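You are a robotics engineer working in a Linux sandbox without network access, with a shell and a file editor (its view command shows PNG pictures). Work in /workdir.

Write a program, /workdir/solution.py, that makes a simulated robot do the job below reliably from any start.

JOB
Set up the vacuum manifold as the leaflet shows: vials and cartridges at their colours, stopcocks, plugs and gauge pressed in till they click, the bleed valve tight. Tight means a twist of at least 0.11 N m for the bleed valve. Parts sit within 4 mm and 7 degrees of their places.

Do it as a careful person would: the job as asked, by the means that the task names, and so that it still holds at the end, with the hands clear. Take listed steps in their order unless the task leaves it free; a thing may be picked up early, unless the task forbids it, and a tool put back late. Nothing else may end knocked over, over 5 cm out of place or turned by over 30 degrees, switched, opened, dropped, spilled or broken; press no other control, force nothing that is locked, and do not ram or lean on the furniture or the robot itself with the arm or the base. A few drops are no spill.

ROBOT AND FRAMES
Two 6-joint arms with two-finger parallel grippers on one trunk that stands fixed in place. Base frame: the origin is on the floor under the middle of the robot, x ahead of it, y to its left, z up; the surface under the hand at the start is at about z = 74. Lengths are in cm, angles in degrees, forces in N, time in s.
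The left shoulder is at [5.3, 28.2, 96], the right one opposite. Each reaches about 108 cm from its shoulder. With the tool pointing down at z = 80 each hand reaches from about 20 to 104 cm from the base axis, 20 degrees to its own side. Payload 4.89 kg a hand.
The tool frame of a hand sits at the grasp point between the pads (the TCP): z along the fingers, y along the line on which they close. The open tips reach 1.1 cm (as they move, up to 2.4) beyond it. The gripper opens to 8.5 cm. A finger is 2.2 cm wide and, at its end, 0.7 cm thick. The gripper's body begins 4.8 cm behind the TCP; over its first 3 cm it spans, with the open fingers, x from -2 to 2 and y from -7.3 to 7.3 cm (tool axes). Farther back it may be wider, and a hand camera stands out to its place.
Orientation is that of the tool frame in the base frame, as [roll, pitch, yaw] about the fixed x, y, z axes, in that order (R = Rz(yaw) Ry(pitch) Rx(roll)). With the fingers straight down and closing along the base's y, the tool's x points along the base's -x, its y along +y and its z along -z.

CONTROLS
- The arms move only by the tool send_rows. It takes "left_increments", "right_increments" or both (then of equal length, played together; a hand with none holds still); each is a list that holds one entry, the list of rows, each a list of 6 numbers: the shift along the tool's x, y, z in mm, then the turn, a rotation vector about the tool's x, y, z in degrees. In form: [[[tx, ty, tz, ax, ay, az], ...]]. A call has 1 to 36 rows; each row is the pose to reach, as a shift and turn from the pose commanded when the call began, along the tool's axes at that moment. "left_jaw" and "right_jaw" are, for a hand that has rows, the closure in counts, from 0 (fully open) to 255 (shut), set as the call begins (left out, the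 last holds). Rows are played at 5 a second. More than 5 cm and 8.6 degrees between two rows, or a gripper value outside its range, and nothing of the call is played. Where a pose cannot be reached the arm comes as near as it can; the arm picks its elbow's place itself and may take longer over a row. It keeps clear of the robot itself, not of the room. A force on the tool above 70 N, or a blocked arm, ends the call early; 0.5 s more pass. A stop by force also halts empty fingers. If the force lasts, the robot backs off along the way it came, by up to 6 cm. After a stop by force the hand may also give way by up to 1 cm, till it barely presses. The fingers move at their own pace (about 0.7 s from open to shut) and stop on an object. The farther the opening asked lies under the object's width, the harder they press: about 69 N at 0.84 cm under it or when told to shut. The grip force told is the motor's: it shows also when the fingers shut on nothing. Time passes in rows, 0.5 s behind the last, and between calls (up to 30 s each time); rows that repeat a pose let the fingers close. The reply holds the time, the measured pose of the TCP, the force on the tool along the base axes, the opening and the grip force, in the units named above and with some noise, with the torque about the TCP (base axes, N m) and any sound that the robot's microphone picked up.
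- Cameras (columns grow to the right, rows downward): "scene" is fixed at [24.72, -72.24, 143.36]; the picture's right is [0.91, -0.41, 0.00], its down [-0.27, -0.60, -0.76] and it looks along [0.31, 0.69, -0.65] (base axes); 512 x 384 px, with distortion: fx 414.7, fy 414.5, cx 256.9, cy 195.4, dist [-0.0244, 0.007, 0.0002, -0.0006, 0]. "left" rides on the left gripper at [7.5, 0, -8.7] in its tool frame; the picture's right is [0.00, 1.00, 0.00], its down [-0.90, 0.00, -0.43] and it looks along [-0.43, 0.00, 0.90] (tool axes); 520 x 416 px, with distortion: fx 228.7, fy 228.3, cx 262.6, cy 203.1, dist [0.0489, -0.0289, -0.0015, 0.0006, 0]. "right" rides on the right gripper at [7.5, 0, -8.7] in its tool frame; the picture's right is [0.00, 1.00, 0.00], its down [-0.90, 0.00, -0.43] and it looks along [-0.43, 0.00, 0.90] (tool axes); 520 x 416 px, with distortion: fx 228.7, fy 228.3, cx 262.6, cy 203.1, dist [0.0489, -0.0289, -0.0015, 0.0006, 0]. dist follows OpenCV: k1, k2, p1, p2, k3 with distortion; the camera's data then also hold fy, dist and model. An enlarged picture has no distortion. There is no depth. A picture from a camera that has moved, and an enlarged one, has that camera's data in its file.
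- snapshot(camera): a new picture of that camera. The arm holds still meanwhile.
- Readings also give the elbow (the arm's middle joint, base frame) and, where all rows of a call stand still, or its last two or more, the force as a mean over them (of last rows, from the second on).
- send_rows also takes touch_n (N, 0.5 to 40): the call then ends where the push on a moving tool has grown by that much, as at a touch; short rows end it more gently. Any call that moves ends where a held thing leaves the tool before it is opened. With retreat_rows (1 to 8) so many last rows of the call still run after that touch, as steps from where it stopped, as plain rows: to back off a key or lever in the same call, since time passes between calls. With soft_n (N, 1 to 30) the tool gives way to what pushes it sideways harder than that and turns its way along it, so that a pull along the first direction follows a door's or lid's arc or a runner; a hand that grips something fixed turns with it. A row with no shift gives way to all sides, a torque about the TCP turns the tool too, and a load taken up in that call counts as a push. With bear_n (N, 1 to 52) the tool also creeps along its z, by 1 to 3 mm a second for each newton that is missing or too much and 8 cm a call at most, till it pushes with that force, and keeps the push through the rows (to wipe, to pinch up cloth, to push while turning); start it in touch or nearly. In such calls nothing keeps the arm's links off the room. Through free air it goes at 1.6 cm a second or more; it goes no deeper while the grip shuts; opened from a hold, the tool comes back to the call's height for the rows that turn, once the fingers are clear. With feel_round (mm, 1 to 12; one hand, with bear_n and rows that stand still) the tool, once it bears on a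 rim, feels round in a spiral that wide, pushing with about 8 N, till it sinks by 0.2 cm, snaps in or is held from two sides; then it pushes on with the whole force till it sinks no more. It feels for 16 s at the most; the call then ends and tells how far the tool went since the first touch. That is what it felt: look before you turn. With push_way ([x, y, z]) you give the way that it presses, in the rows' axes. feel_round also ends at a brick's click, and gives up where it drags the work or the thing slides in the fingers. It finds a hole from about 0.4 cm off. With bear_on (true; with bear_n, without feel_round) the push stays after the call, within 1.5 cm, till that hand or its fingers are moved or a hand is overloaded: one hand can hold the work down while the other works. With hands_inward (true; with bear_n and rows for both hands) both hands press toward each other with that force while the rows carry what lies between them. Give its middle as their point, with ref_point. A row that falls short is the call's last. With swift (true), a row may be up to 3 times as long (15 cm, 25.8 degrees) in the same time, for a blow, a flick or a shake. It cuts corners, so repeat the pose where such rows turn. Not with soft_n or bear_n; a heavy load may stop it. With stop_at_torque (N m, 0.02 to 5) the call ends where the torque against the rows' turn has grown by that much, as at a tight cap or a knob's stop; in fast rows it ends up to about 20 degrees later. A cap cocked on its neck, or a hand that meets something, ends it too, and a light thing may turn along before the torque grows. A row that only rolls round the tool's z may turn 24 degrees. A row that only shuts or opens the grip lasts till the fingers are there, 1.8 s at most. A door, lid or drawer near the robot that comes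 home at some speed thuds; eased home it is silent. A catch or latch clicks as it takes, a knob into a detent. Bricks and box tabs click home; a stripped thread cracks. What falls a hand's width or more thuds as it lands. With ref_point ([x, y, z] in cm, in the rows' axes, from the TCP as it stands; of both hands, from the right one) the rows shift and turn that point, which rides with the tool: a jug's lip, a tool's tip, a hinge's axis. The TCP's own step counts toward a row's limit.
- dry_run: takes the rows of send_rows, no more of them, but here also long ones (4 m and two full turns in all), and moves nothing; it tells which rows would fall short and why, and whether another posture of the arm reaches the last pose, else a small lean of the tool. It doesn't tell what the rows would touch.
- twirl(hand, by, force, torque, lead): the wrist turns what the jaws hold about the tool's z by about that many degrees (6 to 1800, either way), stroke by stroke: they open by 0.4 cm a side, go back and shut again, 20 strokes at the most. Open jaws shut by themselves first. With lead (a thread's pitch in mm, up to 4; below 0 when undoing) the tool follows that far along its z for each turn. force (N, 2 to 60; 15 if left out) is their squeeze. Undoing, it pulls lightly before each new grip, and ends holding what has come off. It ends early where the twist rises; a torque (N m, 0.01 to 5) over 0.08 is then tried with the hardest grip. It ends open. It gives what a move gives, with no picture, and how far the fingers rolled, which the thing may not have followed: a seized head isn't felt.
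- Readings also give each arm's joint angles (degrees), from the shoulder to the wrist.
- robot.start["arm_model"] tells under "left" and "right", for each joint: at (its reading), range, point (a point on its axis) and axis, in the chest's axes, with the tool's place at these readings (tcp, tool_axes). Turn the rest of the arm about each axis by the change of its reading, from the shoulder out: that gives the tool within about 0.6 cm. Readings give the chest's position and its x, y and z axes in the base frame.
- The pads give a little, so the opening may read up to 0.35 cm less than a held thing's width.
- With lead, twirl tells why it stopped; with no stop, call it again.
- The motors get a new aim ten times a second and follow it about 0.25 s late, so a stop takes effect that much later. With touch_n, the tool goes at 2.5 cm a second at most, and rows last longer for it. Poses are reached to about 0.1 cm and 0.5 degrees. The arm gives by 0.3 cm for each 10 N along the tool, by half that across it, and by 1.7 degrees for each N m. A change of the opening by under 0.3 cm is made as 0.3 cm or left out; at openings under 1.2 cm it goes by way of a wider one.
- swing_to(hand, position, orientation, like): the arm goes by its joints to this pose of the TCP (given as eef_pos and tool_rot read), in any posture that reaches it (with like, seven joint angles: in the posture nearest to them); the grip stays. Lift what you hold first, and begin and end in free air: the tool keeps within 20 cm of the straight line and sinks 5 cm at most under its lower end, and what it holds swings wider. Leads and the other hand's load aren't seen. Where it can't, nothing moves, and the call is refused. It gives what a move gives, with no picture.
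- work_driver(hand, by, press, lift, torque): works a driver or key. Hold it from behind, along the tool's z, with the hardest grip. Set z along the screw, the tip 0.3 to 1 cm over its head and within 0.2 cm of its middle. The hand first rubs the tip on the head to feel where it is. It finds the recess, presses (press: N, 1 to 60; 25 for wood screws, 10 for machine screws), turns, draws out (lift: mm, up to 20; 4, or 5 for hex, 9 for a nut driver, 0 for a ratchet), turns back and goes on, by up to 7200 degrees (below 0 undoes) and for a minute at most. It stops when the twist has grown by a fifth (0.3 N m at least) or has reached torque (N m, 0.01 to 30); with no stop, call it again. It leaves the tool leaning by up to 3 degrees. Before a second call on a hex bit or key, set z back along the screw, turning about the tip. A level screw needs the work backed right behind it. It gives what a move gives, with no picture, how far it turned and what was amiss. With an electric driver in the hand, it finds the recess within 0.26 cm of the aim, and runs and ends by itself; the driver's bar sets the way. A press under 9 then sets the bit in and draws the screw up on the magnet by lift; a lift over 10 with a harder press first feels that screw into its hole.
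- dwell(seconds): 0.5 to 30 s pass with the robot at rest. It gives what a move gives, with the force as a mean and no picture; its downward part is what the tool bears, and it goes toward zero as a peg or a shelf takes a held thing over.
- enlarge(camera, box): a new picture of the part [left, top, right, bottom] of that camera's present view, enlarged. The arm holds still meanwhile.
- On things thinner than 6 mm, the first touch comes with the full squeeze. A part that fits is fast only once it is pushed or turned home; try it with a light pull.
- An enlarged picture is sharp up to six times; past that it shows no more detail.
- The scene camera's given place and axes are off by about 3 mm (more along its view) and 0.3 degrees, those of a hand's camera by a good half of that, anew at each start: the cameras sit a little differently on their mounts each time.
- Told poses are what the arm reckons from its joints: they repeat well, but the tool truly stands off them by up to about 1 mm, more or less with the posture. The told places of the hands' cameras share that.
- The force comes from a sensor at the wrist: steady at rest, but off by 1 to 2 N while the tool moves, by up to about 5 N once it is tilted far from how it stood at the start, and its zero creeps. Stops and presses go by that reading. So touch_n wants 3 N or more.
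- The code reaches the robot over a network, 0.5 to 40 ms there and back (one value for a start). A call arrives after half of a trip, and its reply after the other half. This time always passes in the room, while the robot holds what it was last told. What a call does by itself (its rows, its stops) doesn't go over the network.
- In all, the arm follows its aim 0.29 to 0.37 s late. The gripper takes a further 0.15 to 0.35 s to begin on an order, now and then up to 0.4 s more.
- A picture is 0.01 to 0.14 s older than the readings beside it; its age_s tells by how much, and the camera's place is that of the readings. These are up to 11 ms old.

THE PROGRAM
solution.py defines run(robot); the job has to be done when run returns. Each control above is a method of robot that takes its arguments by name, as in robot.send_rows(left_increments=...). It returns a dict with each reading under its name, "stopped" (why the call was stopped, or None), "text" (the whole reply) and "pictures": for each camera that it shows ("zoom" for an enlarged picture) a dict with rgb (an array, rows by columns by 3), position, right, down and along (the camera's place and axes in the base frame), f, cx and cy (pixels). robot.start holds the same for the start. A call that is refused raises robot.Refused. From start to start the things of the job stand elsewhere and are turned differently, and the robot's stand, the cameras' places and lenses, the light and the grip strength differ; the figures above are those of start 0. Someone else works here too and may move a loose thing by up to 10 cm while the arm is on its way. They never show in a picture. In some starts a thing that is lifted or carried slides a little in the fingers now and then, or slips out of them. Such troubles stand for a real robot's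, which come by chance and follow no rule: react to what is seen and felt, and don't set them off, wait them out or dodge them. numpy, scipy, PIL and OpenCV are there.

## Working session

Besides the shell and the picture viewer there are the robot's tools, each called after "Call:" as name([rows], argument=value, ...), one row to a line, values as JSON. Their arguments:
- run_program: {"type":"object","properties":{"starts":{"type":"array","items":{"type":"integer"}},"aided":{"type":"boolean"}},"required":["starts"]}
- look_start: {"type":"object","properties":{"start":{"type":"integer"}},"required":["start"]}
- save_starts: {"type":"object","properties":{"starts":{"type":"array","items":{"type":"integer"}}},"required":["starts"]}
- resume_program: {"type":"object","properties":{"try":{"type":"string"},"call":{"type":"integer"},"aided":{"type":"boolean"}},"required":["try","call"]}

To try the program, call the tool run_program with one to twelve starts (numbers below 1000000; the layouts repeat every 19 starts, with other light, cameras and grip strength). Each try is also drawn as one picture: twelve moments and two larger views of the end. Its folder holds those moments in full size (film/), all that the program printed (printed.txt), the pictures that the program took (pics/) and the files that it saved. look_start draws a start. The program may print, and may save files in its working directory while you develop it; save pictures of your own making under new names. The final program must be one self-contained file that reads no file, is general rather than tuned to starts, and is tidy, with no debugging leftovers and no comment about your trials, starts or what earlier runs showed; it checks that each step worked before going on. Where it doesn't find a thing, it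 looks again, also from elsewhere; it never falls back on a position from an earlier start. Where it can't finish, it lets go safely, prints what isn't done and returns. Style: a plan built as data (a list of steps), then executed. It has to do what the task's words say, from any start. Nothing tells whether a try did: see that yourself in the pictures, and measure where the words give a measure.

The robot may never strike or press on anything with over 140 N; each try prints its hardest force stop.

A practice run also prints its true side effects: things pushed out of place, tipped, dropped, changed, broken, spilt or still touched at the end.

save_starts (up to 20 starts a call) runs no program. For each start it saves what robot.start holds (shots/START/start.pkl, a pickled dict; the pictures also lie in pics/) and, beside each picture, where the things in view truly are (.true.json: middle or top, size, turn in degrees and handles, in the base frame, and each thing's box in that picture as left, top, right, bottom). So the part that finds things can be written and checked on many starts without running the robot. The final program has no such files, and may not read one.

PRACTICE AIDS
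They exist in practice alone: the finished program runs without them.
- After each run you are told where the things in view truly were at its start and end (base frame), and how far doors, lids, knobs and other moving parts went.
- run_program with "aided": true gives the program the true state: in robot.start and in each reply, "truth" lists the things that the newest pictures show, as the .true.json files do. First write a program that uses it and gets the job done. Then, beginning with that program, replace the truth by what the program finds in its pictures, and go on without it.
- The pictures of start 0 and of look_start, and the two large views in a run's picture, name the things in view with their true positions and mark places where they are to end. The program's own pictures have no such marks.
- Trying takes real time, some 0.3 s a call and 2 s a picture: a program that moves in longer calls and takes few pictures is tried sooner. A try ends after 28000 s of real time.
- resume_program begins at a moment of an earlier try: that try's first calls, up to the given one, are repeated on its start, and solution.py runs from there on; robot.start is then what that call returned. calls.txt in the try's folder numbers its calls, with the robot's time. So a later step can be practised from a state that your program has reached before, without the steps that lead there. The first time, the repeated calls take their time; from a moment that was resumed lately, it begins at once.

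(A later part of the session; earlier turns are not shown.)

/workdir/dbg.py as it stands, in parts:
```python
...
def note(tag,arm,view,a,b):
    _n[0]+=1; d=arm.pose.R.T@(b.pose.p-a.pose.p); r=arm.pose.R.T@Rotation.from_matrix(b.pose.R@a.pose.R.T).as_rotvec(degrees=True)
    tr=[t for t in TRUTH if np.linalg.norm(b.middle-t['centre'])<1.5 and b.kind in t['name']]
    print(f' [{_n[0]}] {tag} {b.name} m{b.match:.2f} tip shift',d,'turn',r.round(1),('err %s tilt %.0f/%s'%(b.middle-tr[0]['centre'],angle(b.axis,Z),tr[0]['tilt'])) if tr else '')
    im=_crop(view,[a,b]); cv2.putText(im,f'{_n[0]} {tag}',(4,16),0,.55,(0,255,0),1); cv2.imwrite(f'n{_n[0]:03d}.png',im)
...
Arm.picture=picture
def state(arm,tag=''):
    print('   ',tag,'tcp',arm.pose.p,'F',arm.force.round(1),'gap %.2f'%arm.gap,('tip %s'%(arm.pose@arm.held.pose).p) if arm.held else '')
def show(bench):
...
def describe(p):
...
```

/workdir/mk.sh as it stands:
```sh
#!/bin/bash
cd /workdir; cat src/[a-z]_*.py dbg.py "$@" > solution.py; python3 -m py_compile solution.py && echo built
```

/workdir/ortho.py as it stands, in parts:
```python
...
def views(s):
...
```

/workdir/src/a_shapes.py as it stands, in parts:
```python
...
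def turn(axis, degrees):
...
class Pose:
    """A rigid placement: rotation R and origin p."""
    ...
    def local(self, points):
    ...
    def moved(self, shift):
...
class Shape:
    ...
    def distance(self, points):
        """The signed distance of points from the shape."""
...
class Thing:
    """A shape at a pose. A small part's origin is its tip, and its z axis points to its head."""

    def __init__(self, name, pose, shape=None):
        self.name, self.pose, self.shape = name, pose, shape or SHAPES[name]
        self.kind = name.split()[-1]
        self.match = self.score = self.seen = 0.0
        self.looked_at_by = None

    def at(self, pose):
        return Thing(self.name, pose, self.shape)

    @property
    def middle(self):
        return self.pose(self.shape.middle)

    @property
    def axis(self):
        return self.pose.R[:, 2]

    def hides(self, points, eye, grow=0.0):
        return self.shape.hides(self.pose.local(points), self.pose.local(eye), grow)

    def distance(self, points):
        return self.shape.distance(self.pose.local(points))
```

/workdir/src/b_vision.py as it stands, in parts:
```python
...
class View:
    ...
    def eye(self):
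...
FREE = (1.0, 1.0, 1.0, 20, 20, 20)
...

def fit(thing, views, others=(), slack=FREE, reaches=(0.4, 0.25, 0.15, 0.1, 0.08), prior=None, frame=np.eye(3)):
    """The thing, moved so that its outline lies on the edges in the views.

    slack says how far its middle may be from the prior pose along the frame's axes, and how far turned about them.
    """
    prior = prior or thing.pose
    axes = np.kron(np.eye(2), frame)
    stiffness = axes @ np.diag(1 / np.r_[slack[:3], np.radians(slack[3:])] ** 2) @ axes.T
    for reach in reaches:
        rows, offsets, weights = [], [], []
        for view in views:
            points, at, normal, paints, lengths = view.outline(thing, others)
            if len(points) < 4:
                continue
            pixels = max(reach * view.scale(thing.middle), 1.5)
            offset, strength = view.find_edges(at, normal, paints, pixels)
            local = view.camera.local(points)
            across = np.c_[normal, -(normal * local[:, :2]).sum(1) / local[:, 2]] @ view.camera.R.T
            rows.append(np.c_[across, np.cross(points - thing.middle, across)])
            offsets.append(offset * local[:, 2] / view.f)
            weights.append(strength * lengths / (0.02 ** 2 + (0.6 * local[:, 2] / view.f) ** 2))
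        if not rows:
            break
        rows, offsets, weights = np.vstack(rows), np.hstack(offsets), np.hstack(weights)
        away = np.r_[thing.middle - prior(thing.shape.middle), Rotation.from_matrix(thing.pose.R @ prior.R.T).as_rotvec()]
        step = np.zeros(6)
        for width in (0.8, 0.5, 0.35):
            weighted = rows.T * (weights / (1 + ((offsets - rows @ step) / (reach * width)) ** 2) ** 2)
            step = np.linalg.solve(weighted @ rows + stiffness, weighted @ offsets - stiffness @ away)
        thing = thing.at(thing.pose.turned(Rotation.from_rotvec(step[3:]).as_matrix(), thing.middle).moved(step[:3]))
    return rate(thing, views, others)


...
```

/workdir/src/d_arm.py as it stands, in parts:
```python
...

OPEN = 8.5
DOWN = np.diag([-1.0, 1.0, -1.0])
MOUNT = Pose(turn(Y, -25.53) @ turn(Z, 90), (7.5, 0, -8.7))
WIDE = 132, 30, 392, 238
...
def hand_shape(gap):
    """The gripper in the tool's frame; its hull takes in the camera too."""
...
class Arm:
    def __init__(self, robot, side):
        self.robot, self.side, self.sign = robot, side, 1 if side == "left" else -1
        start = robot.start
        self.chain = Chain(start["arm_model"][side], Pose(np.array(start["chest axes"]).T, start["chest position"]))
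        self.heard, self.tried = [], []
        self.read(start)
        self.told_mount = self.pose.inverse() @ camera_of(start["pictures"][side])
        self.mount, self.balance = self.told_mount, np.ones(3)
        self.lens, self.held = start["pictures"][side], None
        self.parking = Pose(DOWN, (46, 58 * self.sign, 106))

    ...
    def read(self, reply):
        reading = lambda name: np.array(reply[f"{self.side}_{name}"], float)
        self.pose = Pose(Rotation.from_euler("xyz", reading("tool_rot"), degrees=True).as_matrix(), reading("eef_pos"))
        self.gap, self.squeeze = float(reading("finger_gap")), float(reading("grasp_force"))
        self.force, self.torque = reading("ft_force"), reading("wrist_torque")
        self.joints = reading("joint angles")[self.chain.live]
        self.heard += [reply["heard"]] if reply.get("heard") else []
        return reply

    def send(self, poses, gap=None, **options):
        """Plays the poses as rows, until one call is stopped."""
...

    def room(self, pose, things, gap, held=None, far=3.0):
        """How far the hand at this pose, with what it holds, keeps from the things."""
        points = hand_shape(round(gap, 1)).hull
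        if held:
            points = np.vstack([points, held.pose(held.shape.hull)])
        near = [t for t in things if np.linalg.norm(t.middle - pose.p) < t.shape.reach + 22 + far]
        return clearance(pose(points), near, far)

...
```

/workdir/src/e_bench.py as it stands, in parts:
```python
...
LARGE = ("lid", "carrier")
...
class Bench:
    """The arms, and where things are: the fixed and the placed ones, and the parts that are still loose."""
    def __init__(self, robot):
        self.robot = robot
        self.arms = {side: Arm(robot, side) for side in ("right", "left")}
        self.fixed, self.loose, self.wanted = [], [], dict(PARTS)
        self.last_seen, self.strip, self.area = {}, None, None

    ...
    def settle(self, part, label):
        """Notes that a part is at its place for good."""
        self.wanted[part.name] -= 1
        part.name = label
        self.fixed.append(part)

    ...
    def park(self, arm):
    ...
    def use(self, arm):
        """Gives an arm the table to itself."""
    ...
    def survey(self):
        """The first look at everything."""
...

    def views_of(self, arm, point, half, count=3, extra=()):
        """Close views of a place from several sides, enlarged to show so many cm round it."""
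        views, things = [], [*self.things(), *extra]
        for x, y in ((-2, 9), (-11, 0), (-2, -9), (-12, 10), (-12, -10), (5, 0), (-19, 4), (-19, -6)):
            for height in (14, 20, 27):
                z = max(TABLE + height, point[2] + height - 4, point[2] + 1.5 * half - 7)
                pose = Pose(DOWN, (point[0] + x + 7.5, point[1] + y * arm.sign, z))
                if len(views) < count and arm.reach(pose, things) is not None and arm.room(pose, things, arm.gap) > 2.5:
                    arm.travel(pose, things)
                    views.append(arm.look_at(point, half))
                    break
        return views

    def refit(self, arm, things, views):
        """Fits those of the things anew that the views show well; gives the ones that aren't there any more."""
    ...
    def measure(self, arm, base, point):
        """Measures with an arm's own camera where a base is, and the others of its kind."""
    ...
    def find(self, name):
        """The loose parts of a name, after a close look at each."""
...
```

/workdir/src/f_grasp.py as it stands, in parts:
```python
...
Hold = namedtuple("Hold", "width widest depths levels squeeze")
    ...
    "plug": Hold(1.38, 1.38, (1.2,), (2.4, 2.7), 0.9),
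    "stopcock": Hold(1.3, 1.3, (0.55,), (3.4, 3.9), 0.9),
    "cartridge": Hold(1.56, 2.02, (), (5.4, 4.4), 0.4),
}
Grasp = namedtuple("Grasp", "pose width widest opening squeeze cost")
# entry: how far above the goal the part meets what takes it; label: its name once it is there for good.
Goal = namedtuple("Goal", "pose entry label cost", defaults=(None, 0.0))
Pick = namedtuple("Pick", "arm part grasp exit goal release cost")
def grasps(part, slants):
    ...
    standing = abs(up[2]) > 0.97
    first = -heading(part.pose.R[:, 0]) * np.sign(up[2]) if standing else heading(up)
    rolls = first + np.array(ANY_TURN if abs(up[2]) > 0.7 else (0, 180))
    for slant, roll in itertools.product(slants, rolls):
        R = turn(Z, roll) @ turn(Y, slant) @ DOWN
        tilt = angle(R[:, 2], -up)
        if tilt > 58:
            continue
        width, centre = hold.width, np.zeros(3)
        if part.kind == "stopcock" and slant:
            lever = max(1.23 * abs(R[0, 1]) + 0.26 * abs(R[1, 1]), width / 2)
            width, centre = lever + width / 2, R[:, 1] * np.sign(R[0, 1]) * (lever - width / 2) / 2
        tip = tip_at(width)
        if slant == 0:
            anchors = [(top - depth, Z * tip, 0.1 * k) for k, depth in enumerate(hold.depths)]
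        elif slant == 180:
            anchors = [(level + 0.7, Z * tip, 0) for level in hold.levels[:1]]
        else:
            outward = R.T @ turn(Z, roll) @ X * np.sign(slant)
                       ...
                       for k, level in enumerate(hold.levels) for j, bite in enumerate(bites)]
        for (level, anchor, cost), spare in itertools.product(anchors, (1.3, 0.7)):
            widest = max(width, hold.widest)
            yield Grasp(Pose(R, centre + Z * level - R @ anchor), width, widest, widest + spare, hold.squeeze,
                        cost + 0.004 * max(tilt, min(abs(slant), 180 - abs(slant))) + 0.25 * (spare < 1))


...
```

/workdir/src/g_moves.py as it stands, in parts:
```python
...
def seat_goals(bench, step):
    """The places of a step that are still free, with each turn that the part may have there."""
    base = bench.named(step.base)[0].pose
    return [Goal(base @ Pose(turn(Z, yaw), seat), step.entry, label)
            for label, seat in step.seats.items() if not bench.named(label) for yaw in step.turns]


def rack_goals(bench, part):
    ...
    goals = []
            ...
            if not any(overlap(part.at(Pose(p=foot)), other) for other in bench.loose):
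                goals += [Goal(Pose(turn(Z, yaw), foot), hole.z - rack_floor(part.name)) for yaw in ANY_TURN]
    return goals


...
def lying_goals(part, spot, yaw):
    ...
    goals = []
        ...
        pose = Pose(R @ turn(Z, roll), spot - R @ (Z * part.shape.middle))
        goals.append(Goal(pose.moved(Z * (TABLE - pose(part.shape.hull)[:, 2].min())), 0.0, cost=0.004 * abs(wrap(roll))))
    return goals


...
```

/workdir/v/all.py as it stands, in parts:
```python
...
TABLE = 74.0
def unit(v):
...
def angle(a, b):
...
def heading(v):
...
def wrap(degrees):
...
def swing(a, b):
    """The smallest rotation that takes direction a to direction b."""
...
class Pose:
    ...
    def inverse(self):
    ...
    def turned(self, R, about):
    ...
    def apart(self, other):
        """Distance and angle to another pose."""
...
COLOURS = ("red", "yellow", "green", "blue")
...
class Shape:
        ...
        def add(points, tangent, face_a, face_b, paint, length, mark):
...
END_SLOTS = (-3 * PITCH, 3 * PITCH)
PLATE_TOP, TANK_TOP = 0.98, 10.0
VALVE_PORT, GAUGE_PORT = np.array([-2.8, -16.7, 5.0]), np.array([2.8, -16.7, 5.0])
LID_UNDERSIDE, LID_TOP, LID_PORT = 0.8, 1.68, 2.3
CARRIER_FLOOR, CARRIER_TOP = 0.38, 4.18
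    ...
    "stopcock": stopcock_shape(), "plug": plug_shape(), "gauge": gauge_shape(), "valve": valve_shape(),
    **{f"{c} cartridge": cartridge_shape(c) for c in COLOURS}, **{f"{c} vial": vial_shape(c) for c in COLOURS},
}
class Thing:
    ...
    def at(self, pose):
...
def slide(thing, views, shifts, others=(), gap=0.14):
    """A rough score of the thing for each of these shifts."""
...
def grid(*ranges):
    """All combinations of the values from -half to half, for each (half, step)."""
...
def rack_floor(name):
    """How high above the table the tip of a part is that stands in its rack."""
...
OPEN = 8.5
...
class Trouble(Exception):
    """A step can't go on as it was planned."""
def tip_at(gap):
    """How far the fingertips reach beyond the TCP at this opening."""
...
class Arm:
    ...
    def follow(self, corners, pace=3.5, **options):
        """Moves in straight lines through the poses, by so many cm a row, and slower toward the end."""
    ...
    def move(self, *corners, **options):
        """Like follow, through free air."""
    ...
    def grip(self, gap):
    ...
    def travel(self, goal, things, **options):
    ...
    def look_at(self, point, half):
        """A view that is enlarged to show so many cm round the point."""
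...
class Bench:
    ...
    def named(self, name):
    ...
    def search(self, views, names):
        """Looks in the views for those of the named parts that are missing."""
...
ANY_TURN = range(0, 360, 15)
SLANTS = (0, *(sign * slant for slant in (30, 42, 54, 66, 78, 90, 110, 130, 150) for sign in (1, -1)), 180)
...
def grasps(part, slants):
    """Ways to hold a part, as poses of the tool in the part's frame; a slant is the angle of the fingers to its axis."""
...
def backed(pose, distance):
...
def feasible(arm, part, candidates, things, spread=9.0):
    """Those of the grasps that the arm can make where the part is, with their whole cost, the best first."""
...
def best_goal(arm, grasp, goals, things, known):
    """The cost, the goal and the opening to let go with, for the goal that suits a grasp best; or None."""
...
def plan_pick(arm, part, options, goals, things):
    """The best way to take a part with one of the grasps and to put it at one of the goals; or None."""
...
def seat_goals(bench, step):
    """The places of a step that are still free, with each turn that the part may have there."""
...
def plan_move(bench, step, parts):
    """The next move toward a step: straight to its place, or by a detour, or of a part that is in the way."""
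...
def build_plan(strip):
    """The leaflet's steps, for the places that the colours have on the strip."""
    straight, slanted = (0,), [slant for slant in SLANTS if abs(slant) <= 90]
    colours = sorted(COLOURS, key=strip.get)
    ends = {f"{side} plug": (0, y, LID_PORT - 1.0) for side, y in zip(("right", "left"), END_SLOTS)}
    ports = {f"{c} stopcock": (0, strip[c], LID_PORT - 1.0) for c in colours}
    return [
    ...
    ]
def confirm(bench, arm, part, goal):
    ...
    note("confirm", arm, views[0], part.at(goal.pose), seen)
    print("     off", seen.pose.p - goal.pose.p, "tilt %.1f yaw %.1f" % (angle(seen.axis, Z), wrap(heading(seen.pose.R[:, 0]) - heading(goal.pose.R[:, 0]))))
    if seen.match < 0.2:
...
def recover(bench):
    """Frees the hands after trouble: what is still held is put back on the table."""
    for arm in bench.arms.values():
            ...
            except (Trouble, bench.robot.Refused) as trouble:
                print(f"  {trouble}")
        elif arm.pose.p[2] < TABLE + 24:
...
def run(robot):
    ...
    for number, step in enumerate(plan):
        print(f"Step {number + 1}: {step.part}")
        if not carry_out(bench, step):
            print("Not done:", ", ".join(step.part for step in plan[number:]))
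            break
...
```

```bash
cd /workdir && cp -r src src_ctx3 && python3 - <<'E'
import re
def sub(f,a,b,n=1):
    s=open(f).read(); assert s.count(a)>=1,(f,a); open(f,'w').write(s.replace(a,b) if n==0 else s.replace(a,b,n))
# fit: point about which the prior holds
sub('src/b_vision.py','''def fit(thing, views, others=(), slack=FREE, reaches=(0.4, 0.25, 0.15, 0.1, 0.08), prior=None, frame=np.eye(3)):
    """The thing, moved so that its outline lies on the edges in the views.

    slack says how far its middle may be from the prior pose along the frame's axes, and how far turned about them.
    """
    prior = prior or thing.pose
''','''def fit(thing, views, others=(), slack=FREE, reaches=(0.4, 0.25, 0.15, 0.1, 0.08), frame=np.eye(3), pivot=None):
    """The thing, moved so that its outline lies on the edges in the views.

    slack says how far its pivot, or else its middle, may move along the frame's axes, and how far it may turn about them.
    """
    prior, pivot = thing.pose, thing.shape.middle if pivot is None else pivot
''')
sub('src/b_vision.py','''        rows, offsets, weights = [], [], []
        for view''','''        rows, offsets, weights, centre = [], [], [], thing.pose(pivot)
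        for view''')
sub('src/b_vision.py','np.cross(points - thing.middle, across)','np.cross(points - centre, across)')
sub('src/b_vision.py','away = np.r_[thing.middle - prior(thing.shape.middle),','away = np.r_[centre - prior(pivot),')
sub('src/b_vision.py','.as_matrix(), thing.middle).moved(step[:3]))','.as_matrix(), centre).moved(step[:3]))')
sub('src/a_shapes.py','''        self.looked_at_by = None
''','''        self.looked_at_by, self.fast = None, False
''')
sub('src/d_arm.py','''        self.heard, self.tried = [], []
''','''        self.clicked, self.tried, self.tare = False, [], np.zeros(3)
''')
sub('src/d_arm.py','''        self.heard += [reply["heard"]] if reply.get("heard") else []
''','''        self.clicked |= any(sound in str(reply.get("heard")) for sound in ("snap", "click"))
''')
sub('src/d_arm.py','''    def room(self, pose''','''    @property
    def load(self):
        return self.force - self.tare

    def lean(self, push):
        """Shifts the tool by as much as brings it nearer to pushing straight down with this force."""
        self.send([self.pose.moved(self.pose.R @ (GIVE * ((self.load - push * Z) @ self.pose.R)))] * 3)

    def room(self, pose''')
sub('src/d_arm.py','''OPEN = 8.5
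''','''OPEN = 8.5
GIVE = np.array([0.015, 0.015, 0.03])
''')
sub('src/f_grasp.py','''"stopcock": Hold(1.3, 1.3, (0.55,), (3.4, 3.9), 0.9),
    "cartridge": Hold(1.56, 2.02, (), (5.4, 4.4), 0.4),''','''"stopcock": Hold(1.3, 1.3, (1.4, 0.55), (3.4, 3.9), 0.9),
    "cartridge": Hold(1.56, 2.02, (1.6,), (5.4, 4.4), 0.4),''')
sub('src/f_grasp.py','''# entry: how far above the goal the part meets what takes it; label: its name once it is there for good.
Goal = namedtuple("Goal", "pose entry label cost", defaults=(None, 0.0))''','''# entry: how far above the goal the part meets the base that takes it; label: its name once it is there for good.
Goal = namedtuple("Goal", "pose entry base label cost", defaults=(0.0, None, None, 0.0))''')
sub('src/f_grasp.py','''        width, centre = hold.width, np.zeros(3)
''','''        width, centre = hold.width if slant else hold.widest, np.zeros(3)
''')
sub('src/f_grasp.py','''        for (level, anchor, cost), spare in itertools.product(anchors, (1.3, 0.7)):
            widest = max(width, hold.widest)
            yield Grasp(Pose(R, centre + Z * level - R @ anchor), width, widest, widest + spare, hold.squeeze,
                        cost + 0.004 * max(tilt, min(abs(slant), 180 - abs(slant))) + 0.25 * (spare < 1))
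''','''        for level, anchor, cost in anchors:
            pose, widest = Pose(R, centre + Z * level - R @ anchor), max(width, hold.widest)
            cost += 0.004 * max(tilt, min(abs(slant), 180 - abs(slant))) + 0.2 * (slant < 0)
            if hand_shape(round(width, 1)).distance(pose.local(part.shape.hull)).min() > -0.1:
                yield from (Grasp(pose, width, widest, widest + spare, hold.squeeze, cost + 0.25 * (spare < 1)) for spare in (1.3, 0.7))
''')
sub('src/g_moves.py','''    base = bench.named(step.base)[0].pose
    return [Goal(base @ Pose(turn(Z, yaw), seat), step.entry, label)''','''    base = bench.named(step.base)[0]
    return [Goal(base.pose @ Pose(turn(Z, yaw), seat), step.entry, base, label)''')
sub('src/g_moves.py','hole.z - rack_floor(part.name)) for yaw','hole.z - rack_floor(part.name), rack) for yaw')
sub('src/g_moves.py',', 0.0, cost=0.004',', cost=0.004')
E
python3 - <<'E'
import numpy as np
exec(open('/workdir/src/a_shapes.py').read())
DOWN = np.diag([-1.0, 1.0, -1.0])
for s in (42,-42):
    R=turn(Y,s)@DOWN
    print(s,'tool z',R[:,2].round(2),'camera',(R@[7.5,0,-8.7]).round(1))
E
```

```text
42 tool z [-0.67  0.   -0.74] camera [ 0.2  0.  11.5]
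-42 tool z [ 0.67  0.   -0.74] camera [-11.4   0.    1.4]
```

```bash
cd /workdir && cat > src/h_skills.py <<'E'


# ------------------------------------------------------------------ skills

TIGHT, FIRM = 0.11, 52
PROBES = [np.zeros(3)] + [turn(Z, yaw) @ X * radius for radius, step in ((0.24, 60), (0.45, 40)) for yaw in range(0, 360, step)]


def in_hand(arm):
    return arm.held.at(arm.pose @ arm.held.pose)


def holding(arm, pose):
    """The pose of the tool that puts the held part at this pose."""
    return pose @ arm.held.pose.inverse()


def proud(arm, pose):
    """How far the held part stands above this pose."""
    return in_hand(arm).pose.p[2] - pose.p[2]


def check_hold(arm):
    """Measures how the held part sits in the fingers, where it may have slid or tipped."""
    held = in_hand(arm)
    view = arm.look_at(held.middle, min(held.shape.reach * 1.2, 9))
    view.blocks.pop()
    across = arm.pose.R[:, 1]
    frame = np.c_[unit(np.cross(across, held.axis)), across, held.axis]
    pivot = Z * held.pose.local(arm.pose(1.6 * Z))[2]

    def fitted(thing, loose):
        slack = (0.07 * loose, 0.04, 0.25 * loose, 0.4, 2.5 * loose, 4 * loose)
        return fit(thing, [view], (), slack, (0.3, 0.2, 0.12, 0.08, 0.05, 0.04), frame, pivot)

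    found = fitted(held, 1)
    if found.match < 0.6:
        shifts = grid((0.4, 0.1), (0, 1), (1.4, 0.1)) @ frame.T
        tipped = [held.at(held.pose.turned(turn(across, tip), held.pose(pivot))) for tip in range(-24, 25, 4)]
        scores = np.array([slide(thing, [view], shifts, gap=0.08) for thing in tipped])
        tip, shift = np.unravel_index(scores.argmax(), scores.shape)
        slid = fitted(held.at(tipped[tip].pose.moved(shifts[shift])), 2)
        if slid.match > found.match + 0.15:
            found = slid
    note("hold", arm, view, held, found)
    if found.match < 0.25:
        raise Trouble(f"the {held.name} isn't seen in the fingers")
    arm.held = found.at(arm.pose.inverse() @ found.pose)


def close_on(bench, arm, part, grasp):
    """Grips a part, after a last look that it is still there."""
    arm.travel(backed(part.pose @ grasp.pose, 5), bench.things(), gap=grasp.opening)
    view = arm.look_at(part.middle, min(part.shape.reach + 1.5, 9))
    ray = swing(Z, view.eye - part.middle)
    again = fit(part, [view], bench.things(part), (0.3, 0.3, 0.05, 0.5, 0.5, 1.5), (0.45, 0.3, 0.15, 0.1, 0.06), ray)
    note("last", arm, view, part, again)
    if again.match < 0.3:
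        raise Trouble(f"the {part.name} is no longer where it was")
    part.pose = again.pose
    pose = part.pose @ grasp.pose
    arm.tried.append(pose)
    arm.move(backed(pose, 1.6), pace=1.5)
    arm.follow([pose], pace=0.3, touch_n=8)
    if arm.pose.apart(pose)[0] > 0.4:
        raise Trouble(f"the fingers met something on their way to the {part.name}")
    arm.grip(max(grasp.width - grasp.squeeze, 0))
    state(arm, "grip")
    if arm.squeeze < 8 or not -0.55 < arm.gap - grasp.width < 0.5:
        raise Trouble(f"the fingers missed the {part.name}")


def take(bench, pick):
    arm, part = pick.arm, pick.part
    close_on(bench, arm, part, pick.grasp)
    bench.loose.remove(part)
    bench.taken_from = part.pose
    held = arm.pose.inverse() @ part.pose
    arm.held = part.at(held.moved(Y * (pick.grasp.pose.inverse().p - held.p)))
    arm.move(*[arm.pose.moved(shift) for shift in pick.exit], pace=1.0)


def withdraw(arm, opening):
    arm.grip(opening)
    arm.move(backed(arm.pose, 1.5), backed(arm.pose, 4), pace=1.0)


def let_go(arm, opening):
    """Opens the fingers and draws them back; gives the part as it was left."""
    part, arm.held = in_hand(arm), None
    withdraw(arm, opening)
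    return part


def hover(bench, arm, goal):
    """Carries the held part over its goal; gives the pose that it is to have, as the camera sees both from there."""
    arm.travel(holding(arm, goal.pose.moved(Z * (goal.entry + 1.8))), bench.things())
    check_hold(arm)
    pose, part = goal.pose, in_hand(arm)
    if goal.base and part.name not in LARGE:
        view = arm.look_at(pose(Z * goal.entry), 9)
        base = fit(goal.base, [view], bench.things(goal.base), (0.15, 0.15, 0.06, 0.1, 0.1, 0.4), (0.3, 0.2, 0.12, 0.08, 0.06))
        note("aim", arm, view, goal.base, base)
        if base.match > 0.4:
            pose = base.pose @ goal.base.pose.inverse() @ pose
    if not (goal.label and part.kind in ("stopcock", *LARGE)):
        pose = Pose(swing(part.axis, pose.R[:, 2]) @ part.pose.R, pose.p)
    arm.move(holding(arm, pose.moved(Z * (goal.entry + 1.4))), pace=1.0)
    return pose


def touch_down(arm, above, depth):
    """Goes to a pose in free air, and from there down by so much at the most, till something bears."""
    arm.move(arm.pose.moved(Z * max(above.p[2] - arm.pose.p[2], 0)), above, pace=1.0)
    arm.tare, arm.clicked = arm.force, False
    arm.follow([above.moved(-Z * depth)], pace=0.15 if depth < 5 else 0.3, touch_n=4)


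def press(arm, most, depth):
    """Pushes straight down, giving way to the sides, till something clicks or bears so much, or the tool has sunk so deep."""
    lowest = arm.pose.p[2] - depth
    for _ in range(40):
        if arm.clicked or arm.load[2] > most - 1 or arm.pose.p[2] < lowest:
            break
        arm.lean(min(max(arm.load[2], 0) + 9, most + 3))
        state(arm, "press")


def relax(arm):
    """Takes the push and the side forces off what is under the tool."""
    for _ in range(6):
        if np.linalg.norm(arm.load - Z) < 2:
            break
        arm.lean(1 + 0.15 * max(arm.load[2], 0))
    state(arm, "relax")


def enter(arm, pose, entry, push):
    """Lowers the held part into its hole; where it lands on the rim, tries again beside that spot."""
    for shift in PROBES:
        touch_down(arm, holding(arm, pose.moved(shift + Z * (entry + 0.6))), entry + 1.4)
        touched = proud(arm, pose)
        state(arm, "touch %.2f" % touched)
        press(arm, push, touched + 0.8)
        if arm.clicked or proud(arm, pose) < max(entry / 2, touched - 0.35):
            return
        relax(arm)
    raise Trouble(f"the {arm.held.name} doesn't find its hole")


def set_down(bench, arm, goal):
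    """Sets the held part down at its goal."""
    pose = hover(bench, arm, goal)
    if goal.entry:
        enter(arm, pose, goal.entry, 6)
        relax(arm)
    else:
        touch_down(arm, holding(arm, pose.moved(Z * 0.6)), 1.6)
    if proud(arm, pose) > np.clip(goal.entry / 2, 0.6, 1.0):
        raise Trouble(f"the {arm.held.name} doesn't go down to its place")
    return False


def press_in(bench, arm, goal):
    """Presses the held part into its port; tells whether it clicked."""
    pose = hover(bench, arm, goal)
    enter(arm, pose, goal.entry, 20)
    press(arm, FIRST[0], proud(arm, pose) + 0.7)
    relax(arm)
    if not arm.clicked:
        check_hold(arm)
        if proud(arm, pose) > goal.entry - 0.25:
            raise Trouble(f"the {arm.held.name} doesn't go into its port")
    return arm.clicked


def tamp(bench, arm, part):
    """Presses on a part that stands in its port with the shut fingertips; tells whether it clicked."""
    top, things = part.pose(Z * part.shape.high[2]), bench.things(part)
    poses = [Pose(turn(Z, yaw) @ DOWN, top + Z * tip_at(0)) for yaw in (0, 45, -45, 90, -90)]
    pose = max(poses, key=lambda pose: arm.room(pose.moved(-Z), things, 0, far=1.0))
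    arm.travel(pose.moved(Z * 2.5), bench.things(), gap=0)
    touch_down(arm, pose.moved(Z * 0.7), 1.5)
    state(arm, "tamp")
    press(arm, FIRM + 4, 2.2)
    relax(arm)
    arm.move(arm.pose.moved(Z * 3), pace=1.5)
    return arm.clicked


def grip_in_place(bench, arm, part, pose):
    """Grips a part from above where it stands, so that it can be turned to this pose; gives the opening to let go with."""
    things = bench.things(part)
    pick = plan_pick(arm, part, feasible(arm, part, grasps(part, (0,)), things), [Goal(pose)], things)
    if not pick:
        raise Trouble(f"there is no way to turn the {part.name}")
    close_on(bench, arm, part, pick.grasp)
    return pick.release


def turn_in_place(bench, arm, part, pose):
    """Turns a part in its port to the heading of this pose."""
    opening = grip_in_place(bench, arm, part, pose)
    way = wrap(heading(pose.R[:, 0]) - heading(part.pose.R[:, 0]))
    arm.follow([arm.pose.turned(turn(Z, way * share), part.pose.p) for share in np.linspace(0.1, 1, 10)], stop_at_torque=0.4)
    state(arm, "turn %.1f %s" % (way, arm.torque))
    withdraw(arm, opening)


def twist(arm, torque):
    """Turns what is between the fingers a little farther, with the hardest grip; tells whether it bears this torque."""
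    if arm.joints[-1] > 120:
        arm.move(arm.pose @ Pose(turn(Z, -45)))
    arm.grip(0)
    reply = arm.send([arm.pose @ Pose(turn(Z, roll)) for roll in range(1, 31)], stop_at_torque=torque)
    state(arm, "twist %s" % arm.torque)
    return bool(reply["stopped"])


def tighten(arm):
    """Turns the valve that is between the fingers in its thread; tells whether it got tight."""
    for _ in range(6):
        reply = arm.read(arm.robot.twirl(hand=arm.side, by=1800, force=25, torque=1.5 * TIGHT, lead=0.8))
        state(arm, "twirl")
        if reply["stopped"] and twist(arm, 1.2 * TIGHT):
            return True
    return False


def screw_in(bench, arm, goal):
    """Sets the held part on its thread and, if it is held from above, screws it in; tells whether it is tight."""
    pose = hover(bench, arm, goal)
    touch_down(arm, holding(arm, pose.moved(Z * (goal.entry + 0.6))), goal.entry + 1.4)
    state(arm, "touch %.2f" % proud(arm, pose))
    arm.send([arm.pose] * 5, bear_n=8, feel_round=3, push_way=(-Z @ arm.pose.R).tolist())
    relax(arm)
    if angle(arm.pose.R[:, 2], -Z) > 8:
        return False
    part, arm.held = arm.held, None
    tight = tighten(arm)
    arm.held = part
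    return tight
E
cat > src/i_plan.py <<'E'


# ---------------------------------------------------------------- the plan

# seats: the places on the base, by the name that the part has there; entry: how deep it goes in;
# turns: those it may have about its axis; slants: of the fingers to its axis;
# skill: puts the held part at its place; finish: does what is still to do there, or tells that nothing is.
Step = namedtuple("Step", "part base seats entry turns slants skill finish")


def build_plan(strip):
    """The leaflet's steps, for the places that the colours have on the strip."""
    straight, slanted = (0,), [slant for slant in SLANTS if abs(slant) <= 90]
    colours = sorted(COLOURS, key=strip.get)
    ends = {f"{side} plug": (0, y, LID_PORT - 1.1) for side, y in zip(("right", "left"), END_SLOTS)}
    ports = {f"{c} stopcock": (0, strip[c], LID_PORT - 2.03) for c in colours}
    return [
        Step("valve", "tank", {"valve": VALVE_PORT - Z * 0.9}, 0.9, ANY_TURN, slanted, screw_in, is_tight),
        Step("gauge", "tank", {"gauge": GAUGE_PORT - Z * 1.45}, 1.45, ANY_TURN, slanted, press_in, is_home),
        Step("carrier", "tank", {"carrier": Z * PLATE_TOP}, TANK_TOP - PLATE_TOP, (0, 180), straight, set_down, rests),
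        *[Step(f"{c} vial", "carrier", {f"{c} vial": (0, strip[c], 0.68)}, CARRIER_TOP - 0.68, ANY_TURN, straight, set_down, rests)
          for c in colours],
        Step("lid", "tank", {"lid": Z * (TANK_TOP - 0.72)}, 0.72, (0, 180), straight, set_down, rests),
        *[Step("plug", "lid", ends, 1.1, ANY_TURN, slanted, press_in, is_home) for _ in ends],
        *[Step("stopcock", "lid", ports, 2.03, (180,), slanted, press_in, is_home) for _ in ports],
        *[Step(f"{c} cartridge", "lid", {f"{c} cartridge": (0, strip[c], LID_PORT + 1.7)}, 0.97, ANY_TURN, slanted, set_down, rests)
          for c in colours],
    ]


def offsets(part, goal):
    """How far a part is from a goal: aside, above it, tilted, and turned."""
    off = part.pose.p - goal.pose.p
    return np.linalg.norm(off[:2]), off[2], angle(part.axis, Z), abs(wrap(heading(part.pose.R[:, 0]) - heading(goal.pose.R[:, 0])))


def seat_of(bench, step, part):
    """The goal that a part sits at, or in whose port it stands; or None."""
    for goal in sorted(seat_goals(bench, step), key=lambda goal: offsets(part, goal)[3]):
        aside, above, tilt, _ = offsets(part, goal)
        if aside < 0.4 and (above < 0.4 and tilt < 6 if step.finish is rests else above < step.entry - 0.1 and tilt < 15):
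            return goal
    return None


def rests(bench, part, goal):
    return True


def is_tight(bench, part, goal):
    if part.fast:
        return True
    arm = bench.use(part.looked_at_by)
    opening = grip_in_place(bench, arm, part, part.pose)
    part.fast = tighten(arm)
    withdraw(arm, opening)
    confirm(bench, arm, part, goal)
    return False


def is_home(bench, part, goal):
    arm = bench.use(part.looked_at_by)
    if part.kind == "stopcock" and offsets(part, goal)[3] > YAW(part):
        turn_in_place(bench, arm, part, Pose(goal.pose.R, part.pose.p))
    elif not part.fast:
        part.fast = tamp(bench, arm, part) or offsets(part, goal)[1] < 0.2
    else:
        return True
    confirm(bench, arm, part, goal)
    return False


def confirm(bench, arm, part, goal):
    """Measures how a part that was let go sits at its goal, and where the base has got to."""
    views = bench.views_of(arm, part.middle, max(part.shape.reach, 7), 2)
    seated = Pose(swing(part.axis, Z) @ part.pose.R, goal.pose.p)
    seen = max((fit(part.at(pose), views, bench.things(part), (0.3, 0.3, 0.3, 2, 2, 10)) for pose in
                (part.pose, seated, seated.moved(Z * 0.5))), key=lambda thing: thing.score)
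    note("confirm", arm, views[0], part.at(goal.pose), seen)
    part.pose, part.looked_at_by = seen.pose, arm if seen.match > 0.3 else None
    if goal.base.name == "lid":
        bench.refit(arm, [goal.base], views)
    print("     off", seen.pose.p - goal.pose.p, "tilt %.1f yaw %.1f" % offsets(seen, goal)[2:])


def attempt(bench, step):
    """Makes one move toward a step, or tells that the step is done."""
    parts = bench.find(step.part)
    for part in parts:
        if goal := seat_of(bench, step, part):
            done = step.finish(bench, part, goal)
            if done:
                bench.settle(part, goal.label)
            return done
    pick = plan_move(bench, step, parts)
    arm, goal = bench.use(pick.arm), pick.goal
    if goal.base and goal.base.looked_at_by is not arm:
        before = goal.base.pose
        bench.measure(arm, goal.base, goal.pose.p)
        goal = goal._replace(pose=goal.base.pose @ before.inverse() @ goal.pose)
    describe(pick)
    take(bench, pick)
    fast = (step.skill if goal.label else set_down)(bench, arm, goal)
    part = let_go(arm, pick.release)
    part.fast = fast
    bench.loose.append(part)
    if goal.label:
        confirm(bench, arm, part, goal)
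    return False


def recover(bench):
    """Frees the hands after trouble: what is still held is put back on the table."""
    for arm in bench.arms.values():
        if arm.held:
            try:
                put_back(bench, arm)
            except (Trouble, bench.robot.Refused) as trouble:
                print(f"  {trouble}")
        elif arm.pose.p[2] < TABLE + 24:
            arm.grip(min(arm.gap + 1, OPEN))
            arm.follow([backed(arm.pose, 3), backed(arm.pose, 3).moved(3 * Z)], pace=1.0)
    for thing in bench.things():
        thing.looked_at_by = None


def put_back(bench, arm):
    arm.move(arm.pose.moved(Z * 3), pace=1.0)
    grasp = Grasp(arm.held.pose.inverse(), arm.gap, arm.gap + 0.4, None, None, 0)
    goals = [Goal(bench.taken_from, 3.0)]
    end = best_goal(arm, grasp, goals, bench.things(), {})
    goal, release = end[1:] if end else (goals[0], arm.gap + 1)
    pose = hover(bench, arm, goal)
    touch_down(arm, holding(arm, pose.moved(Z * 3.6)), 4.6)
    bench.loose.append(let_go(arm, release))


def carry_out(bench, step):
    troubles = 0
    for _ in range(16):
        try:
            if attempt(bench, step):
                return True
        except (Trouble, bench.robot.Refused) as trouble:
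            print(f"  {trouble}")
            recover(bench)
            troubles += 1
            if troubles == 6:
                break
    return False


def run(robot):
    bench = Bench(robot)
    bench.survey()
    plan = build_plan(bench.strip)
    for number, step in enumerate(plan):
        print(f"Step {number + 1}: {step.part}")
        if not carry_out(bench, step):
            print("Not done:", ", ".join(step.part for step in plan[number:]))
            break
    for arm in bench.arms.values():
        bench.park(arm)
E
python3 - <<'E'
def sub(f,a,b,n=1):
    s=open(f).read(); assert s.count(a)>=1,(f,a); open(f,'w').write(s.replace(a,b) if n==0 else s.replace(a,b,n))
sub('/workdir/src/e_bench.py','''        self.wanted[part.name] -= 1
        part.name = label
        self.fixed.append(part)''','''        if part.name in LARGE and part.pose.R[:, 0] @ self.named("tank")[0].pose.R[:, 0] < 0:
            part.pose = part.pose @ Pose(turn(Z, 180))
        self.wanted[part.name] -= 1
        part.name = label
        self.loose.remove(part)
        self.fixed.append(part)''')
sub('/workdir/src/e_bench.py','''    def views_of(self, arm, point, half, count=3, extra=()):''','''    def views_of(self, arm, point, half, count=3):''')
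sub('/workdir/src/e_bench.py','''[], [*self.things(), *extra]''','''[], self.things()''')
sub('/workdir/src/e_bench.py','''self.last_seen, self.strip, self.area = {}, None, None''','''self.last_seen, self.strip, self.area, self.taken_from = {}, None, None, None''')
sub('/workdir/dbg.py','''def state(arm,tag=''):
    print('   ',tag,'tcp',arm.pose.p,'F',arm.force.round(1),'gap %.2f'%arm.gap,('tip %s'%(arm.pose@arm.held.pose).p) if arm.held else '')''','''def state(arm,tag=''):
    print('   ',tag,('tip %s'%(arm.pose@arm.held.pose).p) if arm.held else 'tcp %s'%arm.pose.p,'L',arm.load.round(1),'gap %.2f/%.0f'%(arm.gap,arm.squeeze))''')
sub('/workdir/dbg.py',"""tr[0]['tilt'])) if tr else '')""","""tr[0]['tilt'])+(' yaw %.0f/%s'%(heading(b.pose.R[:,0]),tr[0].get('turn')) if b.kind=='stopcock' else '')) if tr else '')""")
E
python3 -c "
import json,glob
f=glob.glob('/workdir/shots/8/pics/*true.json')[0]
d=json.load(open(f)); print(d if isinstance(d,dict) and len(str(d))<600 else (d[0] if isinstance(d,list) else str(d)[:700]))"; cat tr.py
```

```text
{'time_s': 0.0, 'things': [{'name': 'vial carrier', 'centre': [55.1, 30.6, 78.3], 'size': [22.9, 5.7, 8.6], 'yaw': -92.0, 'tilt': 0, 'foot_top_z': [74.0, 82.6], 'box': [106, 215, 199, 252]}, {'name': 'manifold lid', 'centre': [58.1, 3.7, 76.2], 'size': [25.0, 7.8, 4.3], 'yaw': 78.0, 'tilt': 0, 'foot_top_z': [74.0, 78.3], 'box': [205, 186, 304, 217]}, {'name': 'red-banded vial', 'centre': [66.0, 25.9, 78.2], 'size': [1.8, 1.8, 7.4], 'yaw': -97.0, 'tilt': 0, 'foot_top_z': [74.5, 81.9], 'box': [155, 177, 165, 190]}, {'name': 'red-banded cartridge', 'centre': [89.1, 33.9, 77.7], 'size': [2.0, 2.0, 7.3], 'yaw': -177.0, 'tilt': 0, 'foot_top_z': [74.0, 81.3], 'box': [111, 99, 126, 116]}, {'name': '
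import json,pickle,sys
for s in map(int,sys.argv[1:]):
    T={}
    for c in ['scene','right','left']:
        for t in json.load(open(f'shots/{s}/pics/000_{c}.true.json'))['things']:
            T[(t['name'],tuple(t.get('centre',t.get('top',[]))))]=t
    d=pickle.load(open(f'shots/{s}/start.pkl','rb'))
    print('== start',s,d['left_eef_pos'],d['right_eef_pos'],d['chest position'])
    for k in sorted(T):
        t=T[k]
        print(' ',t['name'][:22],t['centre'],t['yaw'],t['tilt'],t['foot_top_z'],{a:b for a,b in t.items() if a not in('name','centre','yaw','tilt','foot_top_z','box','size')} or '')
```

```bash
cd /workdir && sed -i "s/tr\[0\].get('turn')/tr[0].get('yaw')/" dbg.py && cat > x2.py <<'E'

import os,re,time,traceback
_plan=build_plan
def START():
    m=re.search(r'start(\d+)',os.getcwd()); return int(m.group(1)) if m else -1
S=('lid','plug','stopcock','cartridge')
SUB={0:S,8:S,11:('lid','stopcock','cartridge'),12:('lid','stopcock','cartridge')}
FIRST=[20 if START() in (0,12) else FIRM]
_turned=set()
def YAW(part):
    if id(part) in _turned: return 4
    _turned.add(id(part)); return 1.5
def build_plan(strip):
    print(os.getcwd(),strip)
    return [s for s in _plan(strip) if s.part.split()[-1] in SUB.get(START(),(s.part.split()[-1],))]
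_rec=recover; _nr=[0]
def recover(bench):
    _nr[0]+=1
    if _nr[0]>4: raise SystemExit
    _rec(bench)
E
./mk.sh x2.py; cat t_plan.py; cat dev.py | head -40
```

```text
built
from dev import *
import pickle
class R: start=pickle.load(open('shots/0/start.pkl','rb'))
def desc(p):
    t=p.part.pose@p.grasp.pose; g=p.goal.pose@p.grasp.pose
    return '%s %s(%.0f)%s c%.1f sl%.0f %.0f>%.0f ex%d'%(p.arm.side[0],p.part.name,angle(p.part.axis,Z),'' if p.goal.label else ' REST(%.0f)'%angle(p.goal.pose.R[:,2],Z),p.cost,angle(p.grasp.pose.R[:,2],-Z),angle(t.R[:,2],-Z),angle(g.R[:,2],-Z),len(p.exit))
for s in map(int,sys.argv[1:]):
    A=[Thing(n,Pose(r,p)) for n,r,p in pickle.load(open(f'v/all{s}.pkl','rb'))]
    b=Bench(R); b.loose=[t for t in A if t.name in PARTS]; b.fixed=[t for t in A if t.name not in PARTS]
    for t in A:   # rest on table
        low=t.pose(t.shape.hull)[:,2].min()
        if low<74.2 and t.name!='leaflet': t.pose=t.pose.moved(Z*(74-low))
    b.area=cv2.convexHull(np.float32([t.pose.p[:2] for t in A])); out=[]; t0=time.time()
    for step in build_plan(dict(zip(COLOURS[::-1],SLOTS))):
        for k in range(4):
            parts=[t for t in b.loose if t.name==step.part]; t1=time.time()
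            if not parts: out.append(step.part+' missing'); break
            try: p=plan_move(b,step,parts)
            except Trouble as e: out.append('!!!'+str(e)); break
            if not p.goal.label or p.cost>1.3 or s==0 or time.time()-t1>8 or p.arm.sign*p.part.middle[1]<-10: out.append(desc(p)+' %.0fs'%(time.time()-t1))
            p.part.pose=p.goal.pose
            if p.goal.label:
                if p.part.name in LARGE: p.part.pose=Pose(b.fixed[0].pose.R,p.goal.pose.p)
                b.loose.remove(p.part); b.settle(p.part,p.goal.label); break
        if not b.named(step.base): break
        if out and (out[-1].startswith('!!!') or out[-1].endswith('missing')):
            l=[l for l in step.seats if not b.named(l)][0]; b.fixed.append(Thing(l,b.named(step.base)[0].pose@Pose(turn(Z,180),step.seats[l]),SHAPES[step.part])); b.loose=[t for t in b.loose if t not in parts[:1]]; out[-1]+='.'; out.append('')
    print(s,'%.0fs'%(time.time()-t0),' | '.join(out),flush=True)
import glob, json, sys, time, os
_src=''.join(open(f).read() for f in sorted(glob.glob('/workdir/src/[a-z]_*.py')))
exec(compile(_src,'/workdir/v/all.py','exec')); open('/workdir/v/all.py','w').write(_src)
from dv import load
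np.set_printoptions(precision=2,suppress=True,linewidth=200)
def told(d): return Pose(np.c_[d['right'],d['down'],d['along']],d['position'])
def ortho_R(P):
    u,_,v=np.linalg.svd(P.R); return Pose(u@v,P.p)
def overlay(view,things,s=2,others=False,gamma=1.0):
    im=cv2.resize(view.raw[:,:,::-1],None,fx=s,fy=s,interpolation=cv2.INTER_CUBIC); im=(255*(im/255.)**gamma).astype(np.uint8)
    for t in things:
        _,at,n,pa,_=view.outline(t,[o for o in things if o is not t] if others else ())
        for a in at: cv2.circle(im,tuple(np.round(((a+.5)*s-.5)*16).astype(int)),10,(255,0,255),-1,cv2.LINE_AA,4)
    return im
def crop(view,things,centre,half,size=300,gamma=1.0):
    c=view.project(centre); h=half*view.scale(centre); s=size/(2*h)
    M=np.array([[s,0,size/2-s*c[0]],[0,s,size/2-s*c[1]]])
    im=cv2.warpAffine(view.raw[:,:,::-1],M,(size,size),flags=cv2.INTER_CUBIC); im=(255*(im/255.)**gamma).astype(np.uint8)
    for t in things:
        _,at,n,pa,_=view.outline(t,[o for o in things if o is not t])
        for a in at: cv2.circle(im,tuple(np.round((M@np.r_[a,1])*16).astype(int)),12,(255,0,255),-1,cv2.LINE_AA,4)
    return im
def sheet(ims,cols,out='/workdir/v/a.png'):
    h=max(i.shape[0] for i in ims); w=max(i.shape[1] for i in ims); M=np.zeros((-(-len(ims)//cols)*h,cols*w,3),np.uint8)
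    for k,i in enumerate(ims): M[(k//cols)*h:(k//cols)*h+i.shape[0],(k%cols)*w:(k%cols)*w+i.shape[1]]=i
    cv2.imwrite(out,M)
def truth(s):
    T={}
    for c in ['scene','right','left']:
        for t in json.load(open(f'/workdir/shots/{s}/pics/000_{c}.true.json'))['things']: T[(t['name'],tuple(t['centre']))]=t
    return list(T.values())
```

```bash
cd /workdir && sed -i 's/b.loose.remove(p.part); b.settle/b.settle/' t_plan.py && (OMP_NUM_THREADS=1 timeout 500 python3 t_plan.py 0 11 & OMP_NUM_THREADS=1 timeout 500 python3 t_plan.py 8 12; wait) 2>&1 | cut -c1-1800
```

```text
8 93s r plug(89) c0.5 sl42 47>42 ex1 9s | r stopcock(90) REST(90) c1.2 sl66 24>24 ex1 19s | r stopcock(90) REST(0) c1.9 sl42 48>42 ex1 17s | r stopcock(90) REST(0) c2.0 sl42 48>42 ex1 14s
0 96s r valve(0) c0.1 sl0 0>0 ex1 2s | r gauge(0) c0.1 sl0 0>0 ex1 2s | l carrier(0) c0.1 sl0 0>0 ex1 0s | l blue vial(0) c0.1 sl0 0>0 ex1 1s | l green vial(0) c0.8 sl0 0>0 ex1 1s | l yellow vial(0) c0.5 sl0 0>0 ex1 1s | l red vial(0) c0.7 sl0 0>0 ex1 1s | r lid(0) c0.0 sl0 0>0 ex1 0s | r plug(91) c1.1 sl90 1>90 ex1 23s | r plug(89) REST(90) c1.3 sl89 0>1 ex1 9s | r plug(90) c0.5 sl42 48>42 ex1 3s | r stopcock(90) c0.7 sl54 36>54 ex1 2s | r stopcock(90) c0.8 sl42 48>42 ex1 1s | r stopcock(91) REST(90) c1.5 sl91 0>1 ex1 2s | r stopcock(90) c1.5 sl54 36>54 ex1 1s | r stopcock(90) REST(90) c1.4 sl110 20>20 ex1 21s | r stopcock(90) REST(0) c1.9 sl42 48>42 ex1 17s | r stopcock(0) c0.2 sl0 0>0 ex1 2s | l blue cartridge(0) c0.0 sl0 0>0 ex1 2s | l green cartridge(88) REST(90) c1.8 sl113 25>23 ex1 2s | r green cartridge(90) c0.5 sl42 48>42 ex1 1s | l yellow cartridge(0) c0.0 sl0 0>0 ex1 2s | l red cartridge(0) c0.1 sl0 0>0 ex1 2s
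11 108s r plug(91) c0.7 sl42 49>42 ex1 19s | r plug(89) REST(90) c1.3 sl66 23>24 ex1 10s | r stopcock(90) REST(0) c2.1 sl42 48>42 ex1 31s | r stopcock(89) REST(0) c3.4 sl42 47>42 ex1 15s
12 115s r stopcock(90) REST(90) c1.4 sl90 0>0 ex1 20s | r stopcock(91) REST(90) c2.2 sl91 0>1 ex1 19s | r stopcock(91) REST(0) c2.1 sl42 49>42 ex1 26s | r stopcock(90) REST(0) c2.3 sl42 48>42 ex1 15s | l yellow cartridge(87) REST(90) c2.0 sl94 25>24 ex1 2s | red cartridge missing. | 
```

```bash
cd /workdir && python3 - <<'E'
def sub(f,a,b,n=1):
    s=open(f).read(); assert s.count(a)>=1,(f,a); open(f,'w').write(s.replace(a,b) if n==0 else s.replace(a,b,n))
sub('src/g_moves.py','''    return [Goal(base.pose @ Pose(turn(Z, yaw), seat), step.entry, base, label)
            for label, seat in step.seats.items() if not bench.named(label) for yaw in step.turns]''','''    return [Goal(base.pose @ Pose(turn(Z, yaw), seat), step.entry, base, label, cost)
            for label, seat in step.seats.items() if not bench.named(label) for yaw, cost in step.turns.items()]''')
sub('src/i_plan.py','''    colours = sorted''','''    any_way, lengthwise = dict.fromkeys(ANY_TURN, 0), {0: 0, 180: 0}
    handle_to_strip = {yaw: 0.15 * (yaw != 180) + 0.001 * abs(yaw - 180) for yaw in ANY_TURN}
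    colours = sorted''')
sub('src/i_plan.py','ANY_TURN, s','any_way, s',0)
sub('src/i_plan.py','(0, 180), straight','lengthwise, straight',0)
sub('src/i_plan.py','(180,), slanted','handle_to_strip, slanted',0)
sub('src/i_plan.py','key=lambda goal: offsets(part, goal)[3]','key=lambda goal: goal.cost')
sub('src/h_skills.py','''    arm.follow([arm.pose.turned(turn(Z, way * share), part.pose.p) for share in np.linspace(0.1, 1, 10)], stop_at_torque=0.4)''','''    arm.follow([arm.pose.turned(turn(Z, way * share), part.pose.p) for share in np.linspace(0, 1, int(abs(way) / 4) + 3)], stop_at_torque=0.4)''')
E
./mk.sh x2.py; (OMP_NUM_THREADS=1 timeout 500 python3 t_plan.py 0 11 & OMP_NUM_THREADS=1 timeout 500 python3 t_plan.py 8 12; wait) 2>&1 | cut -c1-1800
```

```text
built
8 88s r plug(89) c0.5 sl42 47>42 ex1 11s | r stopcock(0) c0.1 sl0 0>0 ex1 23s | r stopcock(0) c0.2 sl0 0>0 ex1 13s | r stopcock(90) REST(90) c1.2 sl66 24>24 ex1 7s | r stopcock(90) c1.5 sl42 48>42 ex1 4s
0 124s r valve(0) c0.1 sl0 0>0 ex1 2s | r gauge(0) c0.1 sl0 0>0 ex1 2s | l carrier(0) c0.1 sl0 0>0 ex1 0s | l blue vial(0) c0.1 sl0 0>0 ex1 1s | l green vial(0) c0.8 sl0 0>0 ex1 1s | l yellow vial(0) c0.5 sl0 0>0 ex1 1s | l red vial(0) c0.7 sl0 0>0 ex1 1s | r lid(0) c0.0 sl0 0>0 ex1 0s | r plug(91) c1.1 sl90 1>90 ex1 27s | r plug(89) REST(90) c1.3 sl89 0>1 ex1 10s | r plug(90) c0.5 sl42 48>42 ex1 3s | r stopcock(90) c0.7 sl54 36>54 ex1 24s | r stopcock(90) c0.8 sl42 48>42 ex1 14s | r stopcock(91) REST(90) c1.5 sl91 0>1 ex1 11s | r stopcock(90) c1.2 sl54 36>54 ex1 8s | r stopcock(90) REST(90) c1.4 sl110 20>20 ex1 6s | r stopcock(90) c1.5 sl54 36>54 ex1 3s | l blue cartridge(0) c0.0 sl0 0>0 ex1 2s | l green cartridge(88) REST(90) c1.8 sl113 25>23 ex1 2s | r green cartridge(90) c0.5 sl42 48>42 ex1 1s | l yellow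 cartridge(0) c0.0 sl0 0>0 ex1 3s | l red cartridge(0) c0.1 sl0 0>0 ex1 3s
12 72s r stopcock(90) c0.8 sl54 36>54 ex1 20s | r stopcock(91) c1.0 sl42 49>42 ex1 10s | r stopcock(90) REST(90) c1.4 sl90 0>0 ex1 3s | r stopcock(91) REST(90) c2.2 sl91 0>1 ex1 4s | r stopcock(90) c1.4 sl42 48>42 ex1 3s | l yellow cartridge(87) REST(90) c2.0 sl94 25>24 ex1 2s | red cartridge missing. | 
11 113s r plug(91) c0.7 sl42 49>42 ex1 23s | r plug(89) REST(90) c1.3 sl66 23>24 ex1 12s | r stopcock(0) c0.1 sl0 0>0 ex1 27s | r stopcock(0) c0.2 sl0 0>0 ex1 16s | r stopcock(90) c1.2 sl42 48>42 ex1 11s | r stopcock(89) c1.6 sl54 35>54 ex1 2s
```

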